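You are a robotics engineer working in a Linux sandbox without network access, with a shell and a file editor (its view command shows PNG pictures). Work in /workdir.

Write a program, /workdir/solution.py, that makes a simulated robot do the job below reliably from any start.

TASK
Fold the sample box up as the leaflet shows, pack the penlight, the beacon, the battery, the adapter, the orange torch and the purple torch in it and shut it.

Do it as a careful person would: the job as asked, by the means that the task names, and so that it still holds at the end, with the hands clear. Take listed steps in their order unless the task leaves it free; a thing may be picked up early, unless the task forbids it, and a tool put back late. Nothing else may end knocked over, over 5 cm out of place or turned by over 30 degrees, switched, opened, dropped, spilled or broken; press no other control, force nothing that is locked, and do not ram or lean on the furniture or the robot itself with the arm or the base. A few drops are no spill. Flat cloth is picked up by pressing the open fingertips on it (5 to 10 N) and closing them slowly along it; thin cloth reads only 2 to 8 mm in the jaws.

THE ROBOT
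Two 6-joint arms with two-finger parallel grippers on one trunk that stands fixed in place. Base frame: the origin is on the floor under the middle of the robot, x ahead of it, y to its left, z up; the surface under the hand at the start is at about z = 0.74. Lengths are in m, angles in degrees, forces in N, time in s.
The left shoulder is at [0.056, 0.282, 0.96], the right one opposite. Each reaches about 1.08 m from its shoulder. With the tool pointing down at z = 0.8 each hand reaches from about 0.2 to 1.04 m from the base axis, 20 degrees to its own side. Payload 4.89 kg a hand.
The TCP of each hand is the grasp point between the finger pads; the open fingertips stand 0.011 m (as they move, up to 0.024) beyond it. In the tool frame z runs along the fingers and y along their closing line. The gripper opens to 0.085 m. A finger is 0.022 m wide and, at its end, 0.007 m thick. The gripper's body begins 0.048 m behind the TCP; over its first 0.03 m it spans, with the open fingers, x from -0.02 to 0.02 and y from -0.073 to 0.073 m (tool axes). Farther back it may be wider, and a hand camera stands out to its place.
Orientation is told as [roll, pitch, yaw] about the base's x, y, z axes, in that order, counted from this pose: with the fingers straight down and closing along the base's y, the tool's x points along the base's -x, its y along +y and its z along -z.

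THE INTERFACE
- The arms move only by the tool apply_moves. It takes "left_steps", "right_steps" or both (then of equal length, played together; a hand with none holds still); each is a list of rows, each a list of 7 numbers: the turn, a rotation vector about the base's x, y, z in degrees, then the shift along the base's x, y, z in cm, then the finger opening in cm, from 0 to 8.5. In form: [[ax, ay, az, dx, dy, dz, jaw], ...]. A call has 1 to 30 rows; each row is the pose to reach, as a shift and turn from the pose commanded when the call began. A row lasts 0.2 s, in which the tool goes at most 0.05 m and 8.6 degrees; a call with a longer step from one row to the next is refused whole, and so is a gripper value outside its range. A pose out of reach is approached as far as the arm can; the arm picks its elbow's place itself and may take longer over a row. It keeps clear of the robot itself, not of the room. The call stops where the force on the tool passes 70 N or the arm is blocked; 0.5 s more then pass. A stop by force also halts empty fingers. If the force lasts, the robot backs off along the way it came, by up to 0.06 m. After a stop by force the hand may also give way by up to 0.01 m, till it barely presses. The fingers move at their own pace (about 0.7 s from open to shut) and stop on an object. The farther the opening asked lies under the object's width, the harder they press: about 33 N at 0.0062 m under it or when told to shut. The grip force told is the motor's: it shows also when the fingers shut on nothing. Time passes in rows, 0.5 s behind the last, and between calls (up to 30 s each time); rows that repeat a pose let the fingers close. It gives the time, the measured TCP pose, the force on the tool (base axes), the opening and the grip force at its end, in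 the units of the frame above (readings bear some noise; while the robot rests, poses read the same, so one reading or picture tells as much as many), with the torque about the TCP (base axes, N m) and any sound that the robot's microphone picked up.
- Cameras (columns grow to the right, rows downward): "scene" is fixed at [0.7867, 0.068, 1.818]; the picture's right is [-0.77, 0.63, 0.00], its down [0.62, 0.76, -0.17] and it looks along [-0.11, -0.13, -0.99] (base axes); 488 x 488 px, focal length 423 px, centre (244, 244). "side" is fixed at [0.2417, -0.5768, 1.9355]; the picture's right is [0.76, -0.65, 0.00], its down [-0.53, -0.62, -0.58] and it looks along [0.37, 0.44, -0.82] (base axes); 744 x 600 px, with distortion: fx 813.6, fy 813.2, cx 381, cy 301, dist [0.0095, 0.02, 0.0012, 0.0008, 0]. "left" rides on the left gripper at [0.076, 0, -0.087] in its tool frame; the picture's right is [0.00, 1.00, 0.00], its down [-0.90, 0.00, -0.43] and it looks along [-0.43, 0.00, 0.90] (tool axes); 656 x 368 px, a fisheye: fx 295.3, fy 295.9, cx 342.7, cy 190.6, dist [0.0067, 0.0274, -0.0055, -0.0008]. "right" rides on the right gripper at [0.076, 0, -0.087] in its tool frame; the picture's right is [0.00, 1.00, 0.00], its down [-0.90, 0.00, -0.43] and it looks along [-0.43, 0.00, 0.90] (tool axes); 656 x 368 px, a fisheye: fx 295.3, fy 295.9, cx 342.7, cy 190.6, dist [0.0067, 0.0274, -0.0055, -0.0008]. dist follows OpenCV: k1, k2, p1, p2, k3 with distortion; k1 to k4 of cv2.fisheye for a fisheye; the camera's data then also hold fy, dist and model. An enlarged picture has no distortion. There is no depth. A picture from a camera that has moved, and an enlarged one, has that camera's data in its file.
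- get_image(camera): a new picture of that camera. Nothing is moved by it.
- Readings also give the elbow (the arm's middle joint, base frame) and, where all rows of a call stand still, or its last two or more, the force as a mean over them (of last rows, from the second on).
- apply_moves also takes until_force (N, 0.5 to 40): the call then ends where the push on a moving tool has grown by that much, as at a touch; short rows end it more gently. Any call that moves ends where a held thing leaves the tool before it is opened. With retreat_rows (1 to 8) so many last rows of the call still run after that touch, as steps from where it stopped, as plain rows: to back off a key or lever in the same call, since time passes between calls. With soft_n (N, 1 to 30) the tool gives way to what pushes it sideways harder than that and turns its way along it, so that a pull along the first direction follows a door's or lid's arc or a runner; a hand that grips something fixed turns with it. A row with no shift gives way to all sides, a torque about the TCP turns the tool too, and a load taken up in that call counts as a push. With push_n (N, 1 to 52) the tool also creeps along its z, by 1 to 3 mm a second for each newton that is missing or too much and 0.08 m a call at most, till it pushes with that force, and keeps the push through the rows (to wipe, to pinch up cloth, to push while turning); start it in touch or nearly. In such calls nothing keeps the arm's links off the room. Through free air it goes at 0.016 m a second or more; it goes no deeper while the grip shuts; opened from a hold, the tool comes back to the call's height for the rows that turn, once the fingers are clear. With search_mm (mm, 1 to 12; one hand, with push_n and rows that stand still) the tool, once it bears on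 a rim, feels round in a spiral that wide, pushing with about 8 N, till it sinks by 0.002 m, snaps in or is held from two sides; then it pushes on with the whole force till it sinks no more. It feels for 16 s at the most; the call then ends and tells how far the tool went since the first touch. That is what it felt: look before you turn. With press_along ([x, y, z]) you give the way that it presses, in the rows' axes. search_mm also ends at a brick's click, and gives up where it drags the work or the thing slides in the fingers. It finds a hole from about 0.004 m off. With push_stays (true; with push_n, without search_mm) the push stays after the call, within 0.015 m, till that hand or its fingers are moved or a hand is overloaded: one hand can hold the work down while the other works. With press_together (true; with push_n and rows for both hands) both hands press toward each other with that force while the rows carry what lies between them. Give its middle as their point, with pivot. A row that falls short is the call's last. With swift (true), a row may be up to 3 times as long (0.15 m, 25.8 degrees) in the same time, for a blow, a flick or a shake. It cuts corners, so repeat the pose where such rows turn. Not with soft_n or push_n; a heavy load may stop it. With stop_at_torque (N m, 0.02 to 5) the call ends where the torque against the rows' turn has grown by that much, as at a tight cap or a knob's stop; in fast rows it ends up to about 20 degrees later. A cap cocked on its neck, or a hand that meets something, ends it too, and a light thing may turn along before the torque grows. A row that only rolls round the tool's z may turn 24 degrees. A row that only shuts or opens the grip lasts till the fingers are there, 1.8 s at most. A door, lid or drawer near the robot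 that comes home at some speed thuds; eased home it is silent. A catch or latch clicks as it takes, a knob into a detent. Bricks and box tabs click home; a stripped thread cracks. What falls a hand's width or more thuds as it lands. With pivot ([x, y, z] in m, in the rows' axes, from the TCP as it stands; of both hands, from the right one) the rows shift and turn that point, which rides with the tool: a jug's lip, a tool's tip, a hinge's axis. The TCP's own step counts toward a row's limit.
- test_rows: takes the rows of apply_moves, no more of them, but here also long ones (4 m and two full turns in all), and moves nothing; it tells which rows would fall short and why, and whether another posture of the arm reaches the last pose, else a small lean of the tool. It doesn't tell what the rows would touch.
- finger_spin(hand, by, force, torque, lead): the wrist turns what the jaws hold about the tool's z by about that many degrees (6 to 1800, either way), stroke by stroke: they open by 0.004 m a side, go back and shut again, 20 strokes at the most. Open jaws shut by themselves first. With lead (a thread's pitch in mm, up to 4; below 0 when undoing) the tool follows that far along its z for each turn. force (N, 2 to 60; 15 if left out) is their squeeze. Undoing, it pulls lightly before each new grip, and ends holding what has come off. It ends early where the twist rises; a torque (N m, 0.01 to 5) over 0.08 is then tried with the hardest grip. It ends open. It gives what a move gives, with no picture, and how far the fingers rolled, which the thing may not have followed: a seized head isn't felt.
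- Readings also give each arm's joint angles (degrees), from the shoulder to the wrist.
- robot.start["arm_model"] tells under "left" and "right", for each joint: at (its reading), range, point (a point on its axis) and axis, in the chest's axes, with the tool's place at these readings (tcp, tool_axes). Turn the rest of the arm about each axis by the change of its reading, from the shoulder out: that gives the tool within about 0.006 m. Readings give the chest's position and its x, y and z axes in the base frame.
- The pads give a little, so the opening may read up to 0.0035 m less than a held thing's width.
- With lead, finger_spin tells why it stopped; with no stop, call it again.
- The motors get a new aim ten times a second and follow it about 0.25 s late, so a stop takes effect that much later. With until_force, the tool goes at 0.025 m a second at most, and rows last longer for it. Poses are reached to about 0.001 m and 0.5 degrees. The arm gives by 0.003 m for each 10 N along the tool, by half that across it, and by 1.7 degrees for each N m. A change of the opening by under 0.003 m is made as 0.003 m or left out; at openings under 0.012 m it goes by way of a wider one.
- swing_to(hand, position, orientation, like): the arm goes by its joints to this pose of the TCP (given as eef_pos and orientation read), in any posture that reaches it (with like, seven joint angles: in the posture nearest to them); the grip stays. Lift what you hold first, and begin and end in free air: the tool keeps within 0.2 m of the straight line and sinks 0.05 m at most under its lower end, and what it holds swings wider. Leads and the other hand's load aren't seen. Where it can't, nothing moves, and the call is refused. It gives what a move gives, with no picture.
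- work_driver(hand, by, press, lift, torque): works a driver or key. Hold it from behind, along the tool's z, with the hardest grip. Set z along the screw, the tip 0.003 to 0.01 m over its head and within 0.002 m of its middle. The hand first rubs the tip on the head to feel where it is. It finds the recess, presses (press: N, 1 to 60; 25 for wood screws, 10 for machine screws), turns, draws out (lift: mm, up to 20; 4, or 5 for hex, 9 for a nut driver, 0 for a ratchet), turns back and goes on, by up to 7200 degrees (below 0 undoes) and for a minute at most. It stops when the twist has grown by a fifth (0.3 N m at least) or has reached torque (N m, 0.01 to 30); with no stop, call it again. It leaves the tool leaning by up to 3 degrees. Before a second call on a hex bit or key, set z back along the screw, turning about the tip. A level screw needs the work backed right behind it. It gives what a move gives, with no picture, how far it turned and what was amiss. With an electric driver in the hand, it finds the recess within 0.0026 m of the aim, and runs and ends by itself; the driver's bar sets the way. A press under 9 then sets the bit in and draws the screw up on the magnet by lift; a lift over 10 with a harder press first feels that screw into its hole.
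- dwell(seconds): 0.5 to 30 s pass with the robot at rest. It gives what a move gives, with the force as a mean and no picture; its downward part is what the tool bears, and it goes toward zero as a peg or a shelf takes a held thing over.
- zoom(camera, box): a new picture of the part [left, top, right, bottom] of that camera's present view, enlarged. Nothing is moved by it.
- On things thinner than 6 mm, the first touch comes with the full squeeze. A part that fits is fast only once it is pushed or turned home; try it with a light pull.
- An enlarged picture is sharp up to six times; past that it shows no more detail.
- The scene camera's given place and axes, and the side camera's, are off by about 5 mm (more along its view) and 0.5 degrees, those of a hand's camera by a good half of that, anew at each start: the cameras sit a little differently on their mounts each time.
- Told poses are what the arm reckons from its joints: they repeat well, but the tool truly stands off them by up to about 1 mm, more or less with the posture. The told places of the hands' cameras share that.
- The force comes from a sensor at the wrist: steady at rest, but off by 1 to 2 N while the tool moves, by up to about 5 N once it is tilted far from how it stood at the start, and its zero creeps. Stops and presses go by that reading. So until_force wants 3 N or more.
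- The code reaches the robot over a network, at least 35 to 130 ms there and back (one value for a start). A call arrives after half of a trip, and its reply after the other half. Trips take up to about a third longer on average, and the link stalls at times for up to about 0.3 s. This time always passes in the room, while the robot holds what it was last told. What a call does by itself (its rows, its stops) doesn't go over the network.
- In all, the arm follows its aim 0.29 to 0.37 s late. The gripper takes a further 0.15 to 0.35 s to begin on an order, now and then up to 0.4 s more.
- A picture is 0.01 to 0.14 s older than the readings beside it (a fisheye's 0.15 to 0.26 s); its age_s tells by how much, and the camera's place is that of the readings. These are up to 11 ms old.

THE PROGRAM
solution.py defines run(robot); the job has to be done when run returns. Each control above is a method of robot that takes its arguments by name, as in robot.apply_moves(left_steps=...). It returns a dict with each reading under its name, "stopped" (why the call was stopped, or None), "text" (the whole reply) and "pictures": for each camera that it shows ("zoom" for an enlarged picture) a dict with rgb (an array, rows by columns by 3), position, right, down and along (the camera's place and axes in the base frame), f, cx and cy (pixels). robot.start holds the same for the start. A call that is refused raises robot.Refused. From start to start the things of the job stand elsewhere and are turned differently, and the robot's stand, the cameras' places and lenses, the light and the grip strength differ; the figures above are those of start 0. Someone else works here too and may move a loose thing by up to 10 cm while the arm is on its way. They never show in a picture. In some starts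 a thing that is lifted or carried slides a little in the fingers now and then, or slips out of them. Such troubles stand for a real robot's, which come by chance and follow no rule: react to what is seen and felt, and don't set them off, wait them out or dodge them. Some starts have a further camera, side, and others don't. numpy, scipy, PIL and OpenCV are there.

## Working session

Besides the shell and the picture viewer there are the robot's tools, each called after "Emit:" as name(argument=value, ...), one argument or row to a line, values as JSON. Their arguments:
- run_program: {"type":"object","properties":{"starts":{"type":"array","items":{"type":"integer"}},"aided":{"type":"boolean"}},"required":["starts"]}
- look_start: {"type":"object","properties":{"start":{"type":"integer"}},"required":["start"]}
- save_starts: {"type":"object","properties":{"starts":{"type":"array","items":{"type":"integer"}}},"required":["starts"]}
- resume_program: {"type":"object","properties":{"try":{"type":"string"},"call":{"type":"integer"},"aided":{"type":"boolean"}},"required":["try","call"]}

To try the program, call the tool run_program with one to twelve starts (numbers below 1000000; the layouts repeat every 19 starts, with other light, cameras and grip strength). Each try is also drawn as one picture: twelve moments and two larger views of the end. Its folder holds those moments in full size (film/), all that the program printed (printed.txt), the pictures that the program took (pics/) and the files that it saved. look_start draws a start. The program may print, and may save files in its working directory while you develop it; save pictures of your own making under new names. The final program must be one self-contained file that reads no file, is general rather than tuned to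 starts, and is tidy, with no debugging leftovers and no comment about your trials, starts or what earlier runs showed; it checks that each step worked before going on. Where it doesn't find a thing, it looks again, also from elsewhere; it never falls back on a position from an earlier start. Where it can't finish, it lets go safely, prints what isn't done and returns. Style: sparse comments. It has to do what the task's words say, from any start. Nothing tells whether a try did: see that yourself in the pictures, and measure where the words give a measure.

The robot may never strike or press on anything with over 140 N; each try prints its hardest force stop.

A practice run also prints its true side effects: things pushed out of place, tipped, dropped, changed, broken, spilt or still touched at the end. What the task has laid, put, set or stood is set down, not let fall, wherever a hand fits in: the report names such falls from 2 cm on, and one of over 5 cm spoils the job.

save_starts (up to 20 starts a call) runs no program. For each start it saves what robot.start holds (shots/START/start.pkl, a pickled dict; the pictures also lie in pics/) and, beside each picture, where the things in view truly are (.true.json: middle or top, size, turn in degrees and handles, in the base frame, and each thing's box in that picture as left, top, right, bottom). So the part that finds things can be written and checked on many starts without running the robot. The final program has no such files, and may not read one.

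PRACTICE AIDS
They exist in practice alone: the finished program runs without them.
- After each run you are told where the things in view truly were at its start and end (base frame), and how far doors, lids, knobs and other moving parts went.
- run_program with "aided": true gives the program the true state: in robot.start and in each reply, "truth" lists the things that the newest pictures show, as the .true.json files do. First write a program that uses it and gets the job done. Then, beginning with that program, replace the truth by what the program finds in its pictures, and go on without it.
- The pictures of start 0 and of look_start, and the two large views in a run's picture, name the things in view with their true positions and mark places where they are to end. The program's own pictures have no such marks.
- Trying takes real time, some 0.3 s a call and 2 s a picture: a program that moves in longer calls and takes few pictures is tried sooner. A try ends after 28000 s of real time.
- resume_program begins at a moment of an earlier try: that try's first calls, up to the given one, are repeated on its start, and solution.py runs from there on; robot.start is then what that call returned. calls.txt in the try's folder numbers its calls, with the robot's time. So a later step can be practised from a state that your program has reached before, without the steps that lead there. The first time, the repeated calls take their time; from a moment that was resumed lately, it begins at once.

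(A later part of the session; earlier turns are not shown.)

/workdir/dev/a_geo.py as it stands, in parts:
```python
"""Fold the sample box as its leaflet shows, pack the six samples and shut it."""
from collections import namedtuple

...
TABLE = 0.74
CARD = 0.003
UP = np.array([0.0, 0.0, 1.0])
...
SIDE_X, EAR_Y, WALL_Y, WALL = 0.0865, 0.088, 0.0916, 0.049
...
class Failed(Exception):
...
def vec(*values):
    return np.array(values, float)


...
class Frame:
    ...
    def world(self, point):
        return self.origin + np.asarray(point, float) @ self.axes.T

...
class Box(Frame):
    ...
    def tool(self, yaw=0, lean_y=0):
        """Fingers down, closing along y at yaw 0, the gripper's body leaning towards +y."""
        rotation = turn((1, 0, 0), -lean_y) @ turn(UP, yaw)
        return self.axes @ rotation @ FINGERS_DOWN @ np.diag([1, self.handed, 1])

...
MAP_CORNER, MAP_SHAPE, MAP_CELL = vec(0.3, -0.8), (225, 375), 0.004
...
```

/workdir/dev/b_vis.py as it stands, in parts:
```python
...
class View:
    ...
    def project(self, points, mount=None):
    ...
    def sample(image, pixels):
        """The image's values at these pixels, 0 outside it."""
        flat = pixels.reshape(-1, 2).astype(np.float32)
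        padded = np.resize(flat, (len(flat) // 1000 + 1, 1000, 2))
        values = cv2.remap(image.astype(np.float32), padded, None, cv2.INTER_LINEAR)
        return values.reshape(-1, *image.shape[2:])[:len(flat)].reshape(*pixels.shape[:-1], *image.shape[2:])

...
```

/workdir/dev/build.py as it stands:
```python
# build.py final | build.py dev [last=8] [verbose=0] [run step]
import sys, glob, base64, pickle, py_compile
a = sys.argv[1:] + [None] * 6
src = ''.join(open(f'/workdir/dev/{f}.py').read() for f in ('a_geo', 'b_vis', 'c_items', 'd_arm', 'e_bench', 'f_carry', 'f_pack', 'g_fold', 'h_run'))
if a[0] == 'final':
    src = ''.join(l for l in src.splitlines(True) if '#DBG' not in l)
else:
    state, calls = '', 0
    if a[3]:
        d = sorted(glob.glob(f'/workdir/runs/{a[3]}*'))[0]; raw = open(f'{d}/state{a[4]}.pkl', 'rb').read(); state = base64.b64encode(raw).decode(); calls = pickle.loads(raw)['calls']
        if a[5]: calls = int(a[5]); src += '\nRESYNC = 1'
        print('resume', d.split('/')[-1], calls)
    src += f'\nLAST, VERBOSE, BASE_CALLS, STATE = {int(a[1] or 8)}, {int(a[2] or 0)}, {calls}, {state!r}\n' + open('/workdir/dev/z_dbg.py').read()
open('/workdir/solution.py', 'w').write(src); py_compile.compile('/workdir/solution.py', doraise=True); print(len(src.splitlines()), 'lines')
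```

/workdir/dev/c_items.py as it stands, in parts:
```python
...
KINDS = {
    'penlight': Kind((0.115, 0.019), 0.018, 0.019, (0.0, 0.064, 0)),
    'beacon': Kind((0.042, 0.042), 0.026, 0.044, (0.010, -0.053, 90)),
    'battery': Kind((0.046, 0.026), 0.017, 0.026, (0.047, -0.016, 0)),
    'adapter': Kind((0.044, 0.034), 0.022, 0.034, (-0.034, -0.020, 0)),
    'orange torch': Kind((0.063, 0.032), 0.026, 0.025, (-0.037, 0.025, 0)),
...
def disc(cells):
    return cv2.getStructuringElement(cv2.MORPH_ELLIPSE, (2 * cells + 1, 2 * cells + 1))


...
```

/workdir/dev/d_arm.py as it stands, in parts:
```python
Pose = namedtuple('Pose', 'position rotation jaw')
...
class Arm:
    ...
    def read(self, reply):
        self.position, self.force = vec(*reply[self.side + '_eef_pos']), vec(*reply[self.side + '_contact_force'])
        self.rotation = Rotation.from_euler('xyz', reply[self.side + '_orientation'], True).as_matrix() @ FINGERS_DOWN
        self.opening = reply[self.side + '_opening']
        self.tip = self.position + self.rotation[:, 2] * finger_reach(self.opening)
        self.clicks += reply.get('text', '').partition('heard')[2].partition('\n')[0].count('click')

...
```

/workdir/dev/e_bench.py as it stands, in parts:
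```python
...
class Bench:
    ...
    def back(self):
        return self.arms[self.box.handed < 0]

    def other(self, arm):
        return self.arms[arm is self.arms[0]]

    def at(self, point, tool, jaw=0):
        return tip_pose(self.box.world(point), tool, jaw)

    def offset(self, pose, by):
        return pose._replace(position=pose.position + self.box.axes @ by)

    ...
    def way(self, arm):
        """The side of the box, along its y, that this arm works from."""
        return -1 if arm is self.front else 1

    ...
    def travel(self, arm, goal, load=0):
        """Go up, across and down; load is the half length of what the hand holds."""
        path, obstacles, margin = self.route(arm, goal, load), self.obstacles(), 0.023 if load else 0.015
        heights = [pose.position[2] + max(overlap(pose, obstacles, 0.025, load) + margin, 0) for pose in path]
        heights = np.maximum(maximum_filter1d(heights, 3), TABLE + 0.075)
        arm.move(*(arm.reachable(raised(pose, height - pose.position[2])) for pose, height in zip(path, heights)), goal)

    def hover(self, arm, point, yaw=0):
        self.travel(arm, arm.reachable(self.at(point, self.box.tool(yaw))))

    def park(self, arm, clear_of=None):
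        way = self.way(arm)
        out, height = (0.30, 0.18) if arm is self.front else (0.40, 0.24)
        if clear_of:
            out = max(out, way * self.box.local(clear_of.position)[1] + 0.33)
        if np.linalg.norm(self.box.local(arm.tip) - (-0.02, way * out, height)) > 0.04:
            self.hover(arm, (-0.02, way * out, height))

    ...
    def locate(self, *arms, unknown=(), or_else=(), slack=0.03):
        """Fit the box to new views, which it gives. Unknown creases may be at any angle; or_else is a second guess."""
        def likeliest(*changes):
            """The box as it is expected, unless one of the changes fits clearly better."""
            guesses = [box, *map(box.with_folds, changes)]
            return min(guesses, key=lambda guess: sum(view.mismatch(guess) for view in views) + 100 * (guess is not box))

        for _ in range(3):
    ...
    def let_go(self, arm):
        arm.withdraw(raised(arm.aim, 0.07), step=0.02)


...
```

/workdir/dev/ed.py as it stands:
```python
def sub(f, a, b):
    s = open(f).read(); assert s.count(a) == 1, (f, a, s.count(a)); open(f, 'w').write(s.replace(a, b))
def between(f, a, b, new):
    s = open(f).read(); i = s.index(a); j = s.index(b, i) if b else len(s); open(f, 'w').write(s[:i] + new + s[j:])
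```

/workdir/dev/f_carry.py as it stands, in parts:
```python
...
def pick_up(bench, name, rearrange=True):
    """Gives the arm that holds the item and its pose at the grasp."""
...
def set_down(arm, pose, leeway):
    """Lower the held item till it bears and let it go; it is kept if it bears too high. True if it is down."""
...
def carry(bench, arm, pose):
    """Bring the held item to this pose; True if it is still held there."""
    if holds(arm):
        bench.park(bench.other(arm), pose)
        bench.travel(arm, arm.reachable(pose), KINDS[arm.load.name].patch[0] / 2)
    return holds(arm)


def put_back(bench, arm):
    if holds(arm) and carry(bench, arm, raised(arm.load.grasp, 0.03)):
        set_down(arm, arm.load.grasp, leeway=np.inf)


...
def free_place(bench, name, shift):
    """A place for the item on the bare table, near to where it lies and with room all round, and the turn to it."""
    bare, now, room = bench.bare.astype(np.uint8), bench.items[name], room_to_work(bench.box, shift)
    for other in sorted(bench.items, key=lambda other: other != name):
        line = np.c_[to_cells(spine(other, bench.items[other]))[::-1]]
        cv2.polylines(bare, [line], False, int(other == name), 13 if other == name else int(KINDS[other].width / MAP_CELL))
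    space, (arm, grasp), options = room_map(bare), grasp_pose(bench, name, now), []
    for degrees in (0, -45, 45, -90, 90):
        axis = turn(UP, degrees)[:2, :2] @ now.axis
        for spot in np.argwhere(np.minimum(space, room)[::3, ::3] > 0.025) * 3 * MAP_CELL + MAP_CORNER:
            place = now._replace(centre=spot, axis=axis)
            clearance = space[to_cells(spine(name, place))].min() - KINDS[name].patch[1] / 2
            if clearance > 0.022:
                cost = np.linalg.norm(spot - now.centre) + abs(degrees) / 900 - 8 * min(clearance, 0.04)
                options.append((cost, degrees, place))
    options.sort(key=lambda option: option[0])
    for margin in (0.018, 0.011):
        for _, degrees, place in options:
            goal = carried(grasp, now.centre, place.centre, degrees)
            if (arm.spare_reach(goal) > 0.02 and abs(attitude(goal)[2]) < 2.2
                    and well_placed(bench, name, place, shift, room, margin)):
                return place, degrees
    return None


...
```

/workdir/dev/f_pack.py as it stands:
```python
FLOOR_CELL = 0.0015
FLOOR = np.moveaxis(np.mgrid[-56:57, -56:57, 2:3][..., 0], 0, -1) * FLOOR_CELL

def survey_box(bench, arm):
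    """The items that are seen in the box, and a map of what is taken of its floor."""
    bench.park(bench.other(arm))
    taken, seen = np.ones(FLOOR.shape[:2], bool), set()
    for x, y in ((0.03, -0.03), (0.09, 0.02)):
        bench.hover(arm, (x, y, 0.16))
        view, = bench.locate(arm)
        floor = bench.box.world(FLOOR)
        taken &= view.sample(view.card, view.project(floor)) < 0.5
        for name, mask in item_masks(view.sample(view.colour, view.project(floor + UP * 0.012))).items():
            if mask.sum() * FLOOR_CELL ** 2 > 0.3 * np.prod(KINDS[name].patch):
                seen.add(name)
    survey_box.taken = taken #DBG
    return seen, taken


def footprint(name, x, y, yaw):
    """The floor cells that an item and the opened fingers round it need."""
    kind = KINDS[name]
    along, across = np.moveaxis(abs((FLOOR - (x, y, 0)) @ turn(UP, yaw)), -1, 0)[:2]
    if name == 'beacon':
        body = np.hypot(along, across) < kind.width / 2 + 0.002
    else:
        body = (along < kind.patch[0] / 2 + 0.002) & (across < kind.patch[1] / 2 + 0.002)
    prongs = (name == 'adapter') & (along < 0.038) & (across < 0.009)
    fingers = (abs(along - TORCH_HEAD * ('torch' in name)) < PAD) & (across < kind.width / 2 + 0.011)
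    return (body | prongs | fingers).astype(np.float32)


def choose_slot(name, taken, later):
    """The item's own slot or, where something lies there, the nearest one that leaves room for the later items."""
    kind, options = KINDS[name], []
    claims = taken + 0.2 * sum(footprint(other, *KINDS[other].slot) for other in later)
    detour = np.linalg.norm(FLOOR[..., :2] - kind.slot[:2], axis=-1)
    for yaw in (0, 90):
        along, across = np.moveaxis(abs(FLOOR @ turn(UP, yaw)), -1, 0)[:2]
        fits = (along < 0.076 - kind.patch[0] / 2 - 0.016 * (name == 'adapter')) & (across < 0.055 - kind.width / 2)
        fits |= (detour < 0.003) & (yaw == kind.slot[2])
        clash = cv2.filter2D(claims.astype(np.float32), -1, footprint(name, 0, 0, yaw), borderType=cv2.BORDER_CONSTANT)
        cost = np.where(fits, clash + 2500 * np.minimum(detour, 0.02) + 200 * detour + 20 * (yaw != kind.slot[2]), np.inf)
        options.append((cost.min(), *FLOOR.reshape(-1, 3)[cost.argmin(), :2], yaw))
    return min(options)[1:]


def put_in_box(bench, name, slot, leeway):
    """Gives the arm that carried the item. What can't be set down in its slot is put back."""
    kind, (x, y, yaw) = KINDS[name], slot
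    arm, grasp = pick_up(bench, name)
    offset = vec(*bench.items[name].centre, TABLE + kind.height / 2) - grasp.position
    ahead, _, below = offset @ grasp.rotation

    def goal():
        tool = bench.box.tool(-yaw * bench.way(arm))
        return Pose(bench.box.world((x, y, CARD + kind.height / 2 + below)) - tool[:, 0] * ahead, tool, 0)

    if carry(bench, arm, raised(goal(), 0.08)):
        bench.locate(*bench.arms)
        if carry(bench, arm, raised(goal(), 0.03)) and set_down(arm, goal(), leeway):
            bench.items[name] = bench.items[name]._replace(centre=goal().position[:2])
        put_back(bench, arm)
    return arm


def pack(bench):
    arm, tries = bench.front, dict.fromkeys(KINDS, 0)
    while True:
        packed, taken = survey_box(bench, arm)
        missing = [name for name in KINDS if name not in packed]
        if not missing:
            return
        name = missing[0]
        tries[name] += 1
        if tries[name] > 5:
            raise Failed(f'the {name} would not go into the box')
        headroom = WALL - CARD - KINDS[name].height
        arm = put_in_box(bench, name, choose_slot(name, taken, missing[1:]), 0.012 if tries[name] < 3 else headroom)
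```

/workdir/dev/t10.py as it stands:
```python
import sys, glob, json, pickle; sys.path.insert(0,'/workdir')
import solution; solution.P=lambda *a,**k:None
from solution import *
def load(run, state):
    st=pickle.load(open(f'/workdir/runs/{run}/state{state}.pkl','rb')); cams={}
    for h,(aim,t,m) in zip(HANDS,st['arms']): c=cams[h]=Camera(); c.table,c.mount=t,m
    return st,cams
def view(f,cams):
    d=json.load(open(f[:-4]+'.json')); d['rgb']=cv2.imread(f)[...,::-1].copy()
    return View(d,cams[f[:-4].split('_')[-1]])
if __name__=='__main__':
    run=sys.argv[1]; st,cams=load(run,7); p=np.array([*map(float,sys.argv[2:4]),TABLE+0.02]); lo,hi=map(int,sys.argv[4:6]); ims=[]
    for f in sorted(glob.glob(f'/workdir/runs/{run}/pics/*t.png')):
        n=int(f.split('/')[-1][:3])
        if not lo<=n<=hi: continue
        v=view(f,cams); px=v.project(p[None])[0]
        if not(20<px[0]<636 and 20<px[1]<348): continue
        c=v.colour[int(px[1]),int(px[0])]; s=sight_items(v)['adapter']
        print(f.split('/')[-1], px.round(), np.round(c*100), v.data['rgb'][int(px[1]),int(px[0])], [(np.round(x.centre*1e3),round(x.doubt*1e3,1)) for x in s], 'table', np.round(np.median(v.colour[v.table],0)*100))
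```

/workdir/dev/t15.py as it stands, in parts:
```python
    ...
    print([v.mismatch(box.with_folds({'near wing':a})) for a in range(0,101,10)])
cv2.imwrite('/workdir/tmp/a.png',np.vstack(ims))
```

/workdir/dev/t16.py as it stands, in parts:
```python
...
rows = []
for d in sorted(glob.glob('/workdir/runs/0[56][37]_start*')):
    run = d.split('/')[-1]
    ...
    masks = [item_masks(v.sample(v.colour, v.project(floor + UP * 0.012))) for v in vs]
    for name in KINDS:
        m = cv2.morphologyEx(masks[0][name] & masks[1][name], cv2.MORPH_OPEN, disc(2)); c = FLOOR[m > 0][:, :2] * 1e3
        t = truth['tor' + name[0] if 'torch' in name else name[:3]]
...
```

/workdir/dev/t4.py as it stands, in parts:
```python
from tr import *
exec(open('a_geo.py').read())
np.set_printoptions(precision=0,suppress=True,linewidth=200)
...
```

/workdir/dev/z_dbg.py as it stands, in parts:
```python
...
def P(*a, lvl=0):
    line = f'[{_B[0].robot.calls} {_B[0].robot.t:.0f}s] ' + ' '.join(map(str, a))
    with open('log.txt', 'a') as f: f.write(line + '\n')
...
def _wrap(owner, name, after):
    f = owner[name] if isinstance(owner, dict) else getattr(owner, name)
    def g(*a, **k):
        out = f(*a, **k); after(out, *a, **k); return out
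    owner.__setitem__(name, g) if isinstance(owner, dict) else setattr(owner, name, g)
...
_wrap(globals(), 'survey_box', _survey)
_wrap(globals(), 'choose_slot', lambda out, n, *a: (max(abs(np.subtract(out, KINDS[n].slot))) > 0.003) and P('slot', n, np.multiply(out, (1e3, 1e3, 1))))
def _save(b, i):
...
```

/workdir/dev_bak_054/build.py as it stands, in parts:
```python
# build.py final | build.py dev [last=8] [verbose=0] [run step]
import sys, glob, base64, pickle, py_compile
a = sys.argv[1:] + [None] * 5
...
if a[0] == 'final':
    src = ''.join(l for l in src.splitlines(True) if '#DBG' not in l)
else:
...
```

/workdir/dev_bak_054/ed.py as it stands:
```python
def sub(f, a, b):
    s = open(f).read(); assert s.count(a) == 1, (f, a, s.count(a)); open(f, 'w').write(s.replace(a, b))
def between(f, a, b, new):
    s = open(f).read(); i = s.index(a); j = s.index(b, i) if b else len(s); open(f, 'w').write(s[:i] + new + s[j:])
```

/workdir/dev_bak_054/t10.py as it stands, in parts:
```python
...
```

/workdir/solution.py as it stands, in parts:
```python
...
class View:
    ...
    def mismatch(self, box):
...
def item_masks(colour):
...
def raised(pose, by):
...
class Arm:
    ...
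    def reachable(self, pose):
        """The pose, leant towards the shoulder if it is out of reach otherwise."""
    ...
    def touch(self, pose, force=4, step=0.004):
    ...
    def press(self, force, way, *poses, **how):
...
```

```bash
cd /workdir/dev; python3 - <<'E'
import re
s = open('t16.py').read()
s = s.replace("    for name in KINDS:\n        m = cv2.morphologyEx(masks[0][name] & masks[1][name], cv2.MORPH_OPEN, disc(2))", "    blind = [v.sample(np.ones(v.size), v.project(floor + UP * 0.012)) < 1 for v in vs]\n    for name in KINDS:\n        m = cv2.morphologyEx((masks[0][name] | blind[0]) & (masks[1][name] | blind[1]) & (masks[0][name] | masks[1][name]), cv2.MORPH_OPEN, disc(2))")
open('t16.py', 'w').write(s)
import glob, cv2, numpy as np
ims = [cv2.imread(sorted(glob.glob(d + '/floor*.png'))[-1], 0) for d in sorted(glob.glob('/workdir/runs/0[56][37]_start*')) if glob.glob(d + '/floor*.png')]
a = np.mean(ims, 0); b = np.max(ims, 0)
cv2.imwrite('/workdir/tmp/a.png', cv2.resize(np.hstack([a, np.full((113, 2), 128), b]).astype(np.uint8), None, fx=4, fy=4, interpolation=cv2.INTER_NEAREST))
E
python3 t16.py
```

```text
penlight      23 min [-2.5 -3.  -4.6  0.  57.  55.5  0.8] max [ 3.2  2.7  1.   2.2 63.  58.5  0.9]
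beacon        23 min [ -0.7  -5.5   0.   -1.4  30.  -73.5   0.7] max [  3.1   0.6   9.4   5.5  39.  -67.5   0.8]
battery       23 min [ -6.4  -3.2  -7.1  -3.5  57.  -33.    0.6] max [  6.5   2.    0.5  -0.4  67.5 -24.    0.9]
adapter       23 min [ -9.3  -2.4  -8.7  -3.6  54.  -39.    0.7] max [  9.    0.9   0.4  -0.8  61.5 -36.    0.9]
orange torch  23 min [-4.3 -3.3 -8.5 -3.3 69.   9.   0.5] max [ 1.6  2.7 -1.7  0.8 73.5 12.   0.7]
purple torch  23 min [ 1.  -2.8 -2.4 -2.3 67.5  9.   0.8] max [ 4.1  2.7  1.5  0.7 70.5 12.   0.9]
```

View /workdir/tmp/a.png

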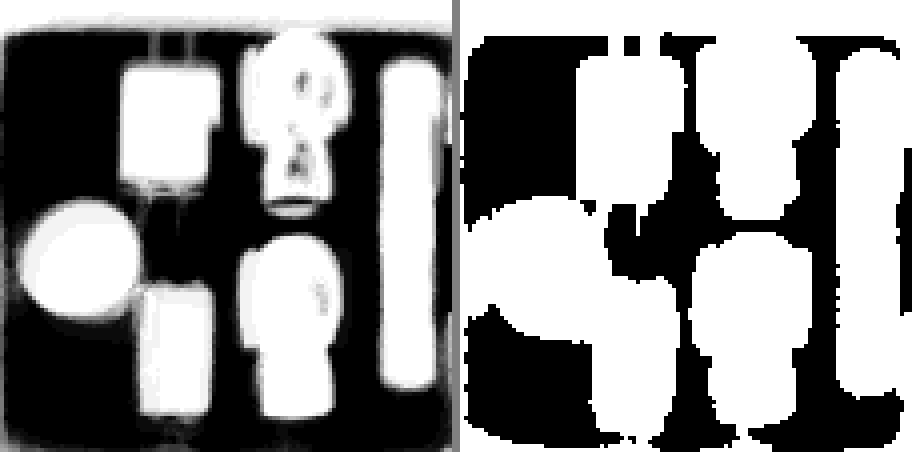

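```bash
cd /workdir/dev; rm -rf ../dev_bak_069; cp -r . ../dev_bak_069; python3 - <<'E'
from ed import *
between('f_pack.py', 'def survey_box(', 'def footprint(', '''def survey_box(bench, arm):
    """name -> the spots that an item covers in the box, and a map of what is taken of its floor."""
    bench.park(bench.other(arm))
    taken, seen, votes = np.ones(FLOOR.shape[:2], bool), set(), dict.fromkeys(KINDS, 0)
    for x, y in ((0.012, -0.03), (0.08, 0.02)):
        bench.hover(arm, (x, y, 0.16))
        view, = bench.locate(arm)
        floor = bench.box.world(FLOOR)
        taken &= view.sample(view.card, view.project(floor)) < 0.5
        pixels = view.project(floor + UP * 0.012)
        shown = view.sample(np.ones(view.size), pixels)
        for name, mask in item_masks(view.sample(view.colour, pixels)).items():
            votes[name] += 2 * mask - shown
            if mask.sum() * FLOOR_CELL ** 2 > 0.3 * np.prod(KINDS[name].patch):
                seen.add(name)
    return {name: FLOOR[cv2.medianBlur(votes[name], 5) > 0.5, :2] for name in KINDS if name in seen}, taken


''')
between('f_pack.py', 'def pack(', None, '''def astray(spots, slot):
    """Whether an item lies well off its slot, or where a wing or the flap comes down."""
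    return len(spots) > 0 and (np.linalg.norm(spots.mean(0) - slot[:2]) > 0.016
                               or max(abs(spots[:, 0]).max(), -spots[:, 1].min()) > 0.077)


def drag_home(bench, arm, centre, slot):
    """Drag an item in the box to its slot, under the shut fingertips."""
    top = arm.reachable(bench.at((*np.clip(centre, -0.067, 0.067), 0.085), bench.box.tool()))
    bench.travel(arm, top)
    if arm.touch(raised(top, -0.073)):
        arm.press(4, -UP)
        arm.press(4, -UP, bench.offset(arm.aim, (*slot[:2] - centre, 0)), step=0.004)
    bench.let_go(arm)


def pack(bench):
    arm, slots, tries, drags = bench.front, {name: KINDS[name].slot for name in KINDS}, Counter(), Counter()
    while True:
        packed, taken = survey_box(bench, arm)
        missing = [name for name in KINDS if name not in packed]
        stray = next((name for name in packed if drags[name] < 3 and astray(packed[name], slots[name])), None)
        if stray:
            drags[stray] += 1
            drag_home(bench, arm, packed[stray].mean(0), slots[stray])
        elif missing:
            name, *later = missing
            tries[name] += 1
            if tries[name] > 5:
                raise Failed(f'the {name} would not go into the box')
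            slots[name] = choose_slot(name, taken, later)
            headroom = WALL - CARD - KINDS[name].height
            arm = put_in_box(bench, name, slots[name], 0.012 if tries[name] < 3 else headroom)
        else:
            return
''')
sub('a_geo.py', 'from collections import namedtuple', 'from collections import Counter, namedtuple')
sub('f_pack.py', '''        cost = np.where(fits, clash + 2500 * np.minimum(detour, 0.02) + 200 * detour + 20 * (yaw != kind.slot[2]), np.inf)
''', '''        change = 2500 * np.minimum(detour, 0.02) + 200 * detour + 20 * (yaw != kind.slot[2])
        cost = np.where(fits, clash + change, np.inf)
''')
sub('f_carry.py', '''        cv2.polylines(bare, [line], False, int(other == name), 13 if other == name else int(KINDS[other].width / MAP_CELL))
''', '''        thickness = 13 if other == name else int(KINDS[other].width / MAP_CELL)
        cv2.polylines(bare, [line], False, int(other == name), thickness)
''')
sub('e_bench.py', '''            guesses = [box, *map(box.with_folds, changes)]
            return min(guesses, key=lambda guess: sum(view.mismatch(guess) for view in views) + 100 * (guess is not box))
''', '''            return min(box, *map(box.with_folds, changes),
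                       key=lambda guess: sum(view.mismatch(guess) for view in views) + 100 * (guess is not box))
''')
sub('z_dbg.py', "_wrap(globals(), 'choose_slot'", """_wrap(globals(), 'drag_home', lambda out, b, arm, c, s: P('slot DRAG', c * 1e3, np.multiply(s[:2], 1e3)))
_wrap(globals(), 'survey_box', lambda out, b, arm: len(out[0]) == 6 and P('extents', *[f"{n[:3]}{np.r_[v.mean(0) - KINDS[n].slot[:2], abs(v[:, 0]).max(), v[:, 1].min()] * 1e3}" for n, v in out[0].items() if len(v)]))
_wrap(globals(), 'choose_slot'""")
E
cat > x5.py <<'E'

_put = put_in_box
WRONG = {'penlight': (0.0, 0.03, 0), 'beacon': (0.0, -0.0605, 90), 'battery': (0.059, -0.016, 0), 'orange torch': (-0.052, 0.025, 0), 'purple torch': (0.04, -0.016, 0)}
def put_in_box(b, name, slot, leeway):
    return _put(b, name, WRONG.pop(name, slot), 0.03)
E
python3 build.py dev 8 0 063_start32 7; cat x5.py >> ../solution.py
```

```text
resume 063_start32 238
1623 lines
```

Emit:
resume_program(
  try="063_start32",
  call=238,
  aided=true,
)

```text
start 32: the program ran to its end; ended at 976 s after 278 calls; force stops 0; side effects: none; picture: runs/070_start32/film.png
truly, at the start (base frame, m): sample box middle [0.696, 0.013, 0.741], turned -18.0 degrees; penlight middle [0.639, 0.394, 0.749], turned -23.0 degrees; sample box inside top [0.696, 0.014, 0.743], turned -18.0 degrees; beacon middle [0.905, 0.109, 0.753], turned 83.0 degrees; battery middle [0.929, 0.362, 0.748], turned -21.0 degrees; adapter middle [0.87, -0.182, 0.751], turned -12.0 degrees; torch middle [0.663, -0.265, 0.751], turned -18.0 degrees; torch middle [0.607, -0.349, 0.751], turned 28.0 degrees; sample box left lid wing middle [0.669, 0.263, 0.741], turned to 0.0 degrees (shut 90.0, open 0.0); sample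 box lid middle [0.764, 0.229, 0.741], turned to 0.0 degrees (shut 90.0, open 0.0); sample box left back ear middle [0.625, 0.156, 0.741], turned to 0.0 degrees (shut 90.0, open 0.0); sample box back wall middle [0.731, 0.123, 0.741], turned to -0.0 degrees (shut 90.0, open 0.0); sample box lid flap middle [0.797, 0.331, 0.741], turned to 0.0 degrees (shut 90.0, open 0.0); sample box right lid wing middle [0.862, 0.202, 0.741], turned to 0.0 degrees (shut 90.0, open 0.0); sample box right back ear middle [0.836, 0.089, 0.741], turned to 0.0 degrees (shut 90.0, open 0.0); sample box left side middle [0.59, 0.046, 0.741], turned to 0.0 degrees (shut 90.0, open 0.0)
truly, at the end (base frame, m): sample box middle [0.687, -0.021, 0.741], turned -16.0 degrees; penlight middle [0.707, 0.038, 0.752], turned -19.0 degrees; sample box inside top [0.688, -0.02, 0.743], turned -16.0 degrees; beacon middle [0.68, -0.079, 0.756], turned -26.0 degrees; battery middle [0.727, -0.066, 0.751], turned -10.0 degrees; adapter middle [0.652, -0.043, 0.754], turned -14.0 degrees; torch middle [0.656, 0.008, 0.754], turned -12.0 degrees; torch middle [0.733, -0.004, 0.754], turned -13.0 degrees; sample box wall top middle [0.662, -0.106, 0.791], turned to 89.1 degrees (shut 90.0, open 0.0); sample box front wall middle [0.661, -0.11, 0.766], turned to 89.4 degrees (shut 90.0, open 0.0); sample box left front ear middle [0.607, -0.09, 0.766], turned to 89.6 degrees (shut 90.0, open 0.0); sample box inner wall middle [0.663, -0.103, 0.766], turned to 90.1 degrees (shut 90.0, open 0.0); sample box lid flap middle [0.665, -0.099, 0.764], turned to 85.6 degrees (shut 90.0, open 0.0); sample box right front ear middle [0.717, -0.123, 0.766], turned to 89.6 degrees (shut 90.0, open 0.0); sample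 box lid middle [0.689, -0.015, 0.787], turned to 94.2 degrees (shut 90.0, open 0.0); sample box left side middle [0.604, 0.003, 0.766], turned to 89.8 degrees (shut 90.0, open 0.0)
truly, parts that move: sample box left lid wing turns from 90 (shut) to 0 (open) degrees: 0 at the start, 0 to 155.7 on the way, 92.2 at the end; sample box lid turns from 90 (shut) to 0 (open) degrees: 0 at the start, -0.6 to 94.3 on the way, 94.2 at the end; sample box left back ear turns from 90 (shut) to 0 (open) degrees: 0 at the start, -76.2 to 158.6 on the way, 89.5 at the end; sample box back wall turns from 90 (shut) to 0 (open) degrees: -0 at the start, -0.2 to 90.6 on the way, 88 at the end; sample box lid flap turns from 90 (shut) to 0 (open) degrees: 0 at the start, 0 to 103.6 on the way, 85.6 at the end; sample box right lid wing turns from 90 (shut) to 0 (open) degrees: 0 at the start, 0 to 153.8 on the way, 93.1 at the end; sample box right back ear turns from 90 (shut) to 0 (open) degrees: 0 at the start, -73 to 156.9 on the way, 93 at the end; sample box left side turns from 90 (shut) to 0 (open) degrees: 0 at the start, 0 to 160.1 on the way, 89.8 at the end
Trouble: the right arm stopped: it fell short
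Trouble: the right arm stopped: it fell short
Trouble: the front wall is not where it was seen
done
```

```bash
cd /workdir/dev; python3 lg.py last 0 78 | cut -c1-330 | grep -v "locate\|found\|picked\|held thing"
```

```text
##### 070_start32
[238 539s] == 7
[244 547s] survey
[260 574s] set it True dz -0.9 w26.9
[266 581s] survey pe pen[0 33 12]
[271 593s] slot DRAG [-2.3 30.4] [0. 64.5]
[277 599s] survey pe pen[1 60 12]
[293 627s] set it True dz -0.4 w52.5
[300 636s] survey pebe bea[1 -60 16]
[305 647s] slot DRAG [0.4 -60.5] [10.5 -52.5]
[311 652s] survey pebe bea[11 -54 16]
[327 679s] set it True dz 0.2 w35.2
[334 686s] survey pebeba bat[61 -16 11]
[350 714s] set it True dz 0.7 w43.2
[356 719s] survey pebebaa ada[-28 -20 14]
[372 743s] set it True dz -0.9 w35.2
[378 749s] survey pebebaao pen[0 65 12] tor[-53 23 14]
[383 760s] slot DRAG [-54.4 25.3] [-37.5 25.5]
[389 766s] survey pebebaao tor[-40 25 14]
[405 790s] set it True dz 16.4 w35.2
[411 795s] survey pebeaopu tor[36 -17 31]
[416 806s] slot DRAG [41.4 -16.1] [37.5 25.5]
[422 812s] survey pebeaopu tor[36 -4 32]
[427 822s] slot DRAG [43.4 0.1] [37.5 25.5]
[433 828s] survey pebebaaopu tor[38 33 14]
[433 828s] extents pen[0.2 -0.4 58.5 54. ] bea[-0.5 -1.7 30. -75. ] bat[4.9 -0.7 69. -28.5] ada[-1.7 -3.1 57. -39. ] ora[-3.6 1.6 70.5 12. ] pur[2.9 8.6 73.5 18. ]
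[433 828s] == 8
[452 869s] FAILED the right arm stopped: it fell short ['shut:1433', 'tuck_flap:1423', 'move:557']
[462 886s] nofit 410 130 [0.2 0.3 0.2]
[479 911s] FAILED the front wall is not where it was seen ['shut:1433', 'tuck_flap:1405']
[516 976s] done
```

```bash
cd /workdir/dev
python3 - <<'E'
from ed import *
between('f_pack.py', 'def put_in_box(', None, '''def put_in_box(bench, name, slot, leeway):
    """Gives the arm that carried the item and whether it was set down. If it is still held, it is put back."""
    kind, (x, y, yaw) = KINDS[name], slot
    arm, grasp = pick_up(bench, name)
    offset = vec(*bench.items[name].centre, TABLE + kind.height / 2) - grasp.position
    ahead, _, below = offset @ grasp.rotation

    def goal():
        tool = bench.box.tool(-yaw * bench.way(arm))
        return Pose(bench.box.world((x, y, CARD + kind.height / 2 + below)) - tool[:, 0] * ahead, tool, 0)

    if carry(bench, arm, raised(goal(), 0.08)):
        bench.locate(*bench.arms)
        if carry(bench, arm, raised(goal(), 0.03)) and set_down(arm, goal(), leeway):
            bench.items[name] = bench.items[name]._replace(centre=goal().position[:2])
            return arm, True
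        put_back(bench, arm)
    return arm, False


def astray(spots, slot):
    """Whether an item lies well off its slot, or where a wing or the flap comes down."""
    return np.linalg.norm(spots.mean(0) - slot[:2]) > 0.016 or max(*abs(spots[:, 0]), *-spots[:, 1]) > 0.077


def drag_home(bench, arm, centre, slot):
    """Drag an item in the box to its slot, under the shut fingertips."""
    top = arm.reachable(bench.at((*np.clip(centre, -0.067, 0.067), 0.085), bench.box.tool()))
    bench.travel(arm, top)
    if arm.touch(raised(top, -0.073)):
        arm.press(4, -UP)
        arm.press(4, -UP, bench.offset(arm.aim, (0.9 * slot[0] - centre[0], slot[1] - centre[1], 0)), step=0.004)
    bench.let_go(arm)


def pack(bench):
    """Set the items into their slots one by one; what slips and falls into the box is dragged there."""
    arm, tries, drags = bench.front, Counter(), Counter()
    slots, settled = {name: kind.slot for name, kind in KINDS.items()}, dict.fromkeys(KINDS, True)
    while True:
        packed, taken = survey_box(bench, arm)
        missing = [name for name in KINDS if name not in packed]
        strays = [name for name, spots in packed.items()
                  if len(spots) and drags[name] < 3 and (not settled[name] or astray(spots, slots[name]))]
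        if strays:
            name = strays[0]
            drag_home(bench, arm, packed[name].mean(0), slots[name])
            drags[name] += 1
            settled[name] = True
        elif missing:
            name, *later = missing
            tries[name] += 1
            if tries[name] > 5:
                raise Failed(f'the {name} would not go into the box')
            slots[name] = choose_slot(name, taken, later)
            leeway = 0.012 if tries[name] < 3 else WALL - CARD - KINDS[name].height
            arm, settled[name] = put_in_box(bench, name, slots[name], leeway)
        else:
            return
''')
E
for d in ../runs/057_* ../runs/063_*; do grep locate $d/log.txt | tail -1 | grep -oE " (back|lid|flap)=[0-9]+/[0-9a-z]+" | tr -d '\n'; echo -n ' |'; done; echo; grep -E "mv" ../runs/070_start32/log.txt | tail -4 | cut -c1-150
```

```text
 back=88/nan lid=91/nan flap=90/87 | back=88/nan lid=91/93 flap=90/87 | back=89/nan lid=89/93 flap=90/87 | back=88/nan lid=91/93 flap=90/87 | back=88/nan lid=91/93 flap=90/86 | back=88/nan lid=91/93 flap=90/87 | back=88/nan lid=91/93 flap=90/87 | back=88/nan lid=90/93 flap=90/87 | back=89/nan lid=91/94 flap=90/86 | back=89/nan lid=90/93 flap=90/86 | back=88/nan lid=91/94 flap=90/86 | back=87/nan lid=91/93 flap=90/87 | back=88/nan lid=101/93 flap=90/87 | back=88/nan lid=101/93 flap=90/87 | back=85/nan lid=100/93 flap=90/87 | back=88/nan lid=101/93 flap=90/87 | back=87/nan lid=100/93 flap=90/87 | back=87/nan lid=101/93 flap=90/87 | back=87/nan lid=92/93 flap=90/87 | back=87/nan lid=101/nan flap=90/87 | back=88/nan lid=101/93 flap=90/87 | | back=86/nan lid=101/93 flap=90/87 | back=86/nan lid=100/93 flap=90/87 |
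[452 869s]   mv r 14 tip [ -0.2 -64.1  71.5] f [-7.5  0.8 33.4] j0 o [2.  5.4 7.8]
```

```bash
cd /workdir/dev; cat > x5.py <<'E'

_put = put_in_box
WRONG = {'battery': (0.06, -0.016, 0), 'adapter': (-0.046, -0.02, 0), 'orange torch': (-0.02, 0.02, 90)}
def put_in_box(b, name, slot, leeway):
    if name not in WRONG: return _put(b, name, slot, leeway)
    return _put(b, name, WRONG.pop(name), 0.03)[0], False
E
python3 build.py dev 8 0 063_start32 7; cat x5.py >> ../solution.py
```

```text
resume 063_start32 238
1628 lines
```

Emit:
resume_program(
  try="063_start32",
  call=238,
  aided=true,
)

```text
start 32: the program ran to its end; ended at 883 s after 220 calls; force stops 0; side effects: none; picture: runs/071_start32/film.png
truly, at the start (base frame, m): sample box middle [0.696, 0.013, 0.741], turned -18.0 degrees; penlight middle [0.639, 0.394, 0.749], turned -23.0 degrees; sample box inside top [0.696, 0.014, 0.743], turned -18.0 degrees; beacon middle [0.905, 0.109, 0.753], turned 83.0 degrees; battery middle [0.929, 0.362, 0.748], turned -21.0 degrees; adapter middle [0.87, -0.182, 0.751], turned -12.0 degrees; torch middle [0.663, -0.265, 0.751], turned -18.0 degrees; torch middle [0.607, -0.349, 0.751], turned 28.0 degrees; sample box left lid wing middle [0.669, 0.263, 0.741], turned to 0.0 degrees (shut 90.0, open 0.0); sample box lid middle [0.764, 0.229, 0.741], turned to 0.0 degrees (shut 90.0, open 0.0); sample box left back ear middle [0.625, 0.156, 0.741], turned to 0.0 degrees (shut 90.0, open 0.0); sample box back wall middle [0.731, 0.123, 0.741], turned to -0.0 degrees (shut 90.0, open 0.0); sample box lid flap middle [0.797, 0.331, 0.741], turned to 0.0 degrees (shut 90.0, open 0.0); sample box right lid wing middle [0.862,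 0.202, 0.741], turned to 0.0 degrees (shut 90.0, open 0.0); sample box right back ear middle [0.836, 0.089, 0.741], turned to 0.0 degrees (shut 90.0, open 0.0); sample box left side middle [0.59, 0.046, 0.741], turned to 0.0 degrees (shut 90.0, open 0.0)
truly, at the end (base frame, m): sample box middle [0.696, 0.01, 0.741], turned -17.0 degrees; penlight middle [0.714, 0.076, 0.752], turned -17.0 degrees; sample box inside top [0.697, 0.012, 0.743], turned -17.0 degrees; beacon middle [0.69, -0.044, 0.756], turned -24.0 degrees; battery middle [0.739, -0.021, 0.751], turned -18.0 degrees; adapter middle [0.666, -0.005, 0.754], turned -19.0 degrees; torch middle [0.69, 0.039, 0.754], turned 72.0 degrees; torch middle [0.738, 0.024, 0.754], turned -13.0 degrees; sample box wall top middle [0.67, -0.074, 0.791], turned to 87.7 degrees (shut 90.0, open 0.0); sample box front wall middle [0.669, -0.077, 0.766], turned to 89.4 degrees (shut 90.0, open 0.0); sample box left front ear middle [0.615, -0.057, 0.766], turned to 89.6 degrees (shut 90.0, open 0.0); sample box inner wall middle [0.671, -0.071, 0.767], turned to 91.5 degrees (shut 90.0, open 0.0); sample box lid flap middle [0.673, -0.066, 0.769], turned to 86.7 degrees (shut 90.0, open 0.0); sample box lid middle [0.698, 0.017, 0.79], turned to 93.0 degrees (shut 90.0, open 0.0); sample box left side middle [0.614, 0.036, 0.766], turned to 90.0 degrees (shut 90.0, open 0.0); sample box left lid wing middle [0.62, 0.038, 0.771], turned to 92.8 degrees (shut 90.0, open 0.0)
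truly, parts that move: sample box left lid wing turns from 90 (shut) to 0 (open) degrees: 0 at the start, 0 to 92.9 on the way, 92.8 at the end; sample box lid turns from 90 (shut) to 0 (open) degrees: 0 at the start, -0.4 to 93 on the way, 93 at the end; sample box left back ear turns from 90 (shut) to 0 (open) degrees: 0 at the start, 0 to 94.4 on the way, 94.4 at the end; sample box back wall turns from 90 (shut) to 0 (open) degrees: -0 at the start, -0 to 90.6 on the way, 87.5 at the end; sample box lid flap turns from 90 (shut) to 0 (open) degrees: 0 at the start, 0 to 103.4 on the way, 86.7 at the end; sample box right lid wing turns from 90 (shut) to 0 (open) degrees: 0 at the start, 0 to 91.6 on the way, 91.5 at the end; sample box right back ear turns from 90 (shut) to 0 (open) degrees: 0 at the start, 0 to 93 on the way, 92 at the end; sample box left side turns from 90 (shut) to 0 (open) degrees: 0 at the start, 0 to 90 on the way, 90 at the end
done
```

```bash
cd /workdir/dev; python3 lg.py last 0 78 | cut -c1-330 | grep -v "locate\|found\|picked\|held thing"
```

```text
##### 071_start32
[238 539s] == 7
[244 547s] survey
[260 574s] set it True dz -0.2 w26.9
[266 580s] survey pe pen[-2 68 12]
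[282 608s] set it True dz -0.8 w52.5
[289 618s] survey pebe bea[12 -53 16]
[305 644s] set it True dz 0.4 w35.2
[312 651s] survey pebeba bat[62 -16 11]
[317 662s] slot DRAG [53.1 -15.9] [46.5 -16.5]
[323 668s] survey pebeba bat[51 -16 11]
[339 694s] set it True dz -0.1 w43.2
[345 700s] survey pebebaa ada[-39 -19 14]
[350 711s] slot DRAG [-47.4 -18.3] [-34.5 -21. ]
[356 717s] survey pebebaa ada[-24 -22 14]
[371 741s] set it True dz -1.5 w34.4
[377 749s] survey pebebaao tor[-20 17 26]
[382 760s] slot DRAG [-18.5 24.4] [-37.5 25.5]
[388 765s] survey pebebaao tor[-19 25 14]
[393 776s] slot DRAG [-18.4 23.9] [-37.5 25.5]
[399 782s] survey pebebaao
[404 793s] slot DRAG [-16.2 24.5] [-37.5 25.5]
[410 798s] survey pebebaao
[410 798s] slot purple torch [40.5 25.5 0. ]
[425 822s] set it True dz -0.8 w35.2
[431 828s] survey pebebaaopu tor[36 24 14]
[431 828s] extents pen[-1.2 2.4 60. 58.5] bea[0.8 -0.6 31.5 -73.5] bat[0.9 -1.3 70.5 -30. ] ada[1. -3.6 54. -39. ] ora[21.3 0.1 31.5 -4.5] pur[0.6 1.3 70.5 10.5]
[431 828s] == 8
[458 883s] done
```

```bash
cd /workdir/dev; python3 build.py dev 8 0
```

```text
1628 lines
```

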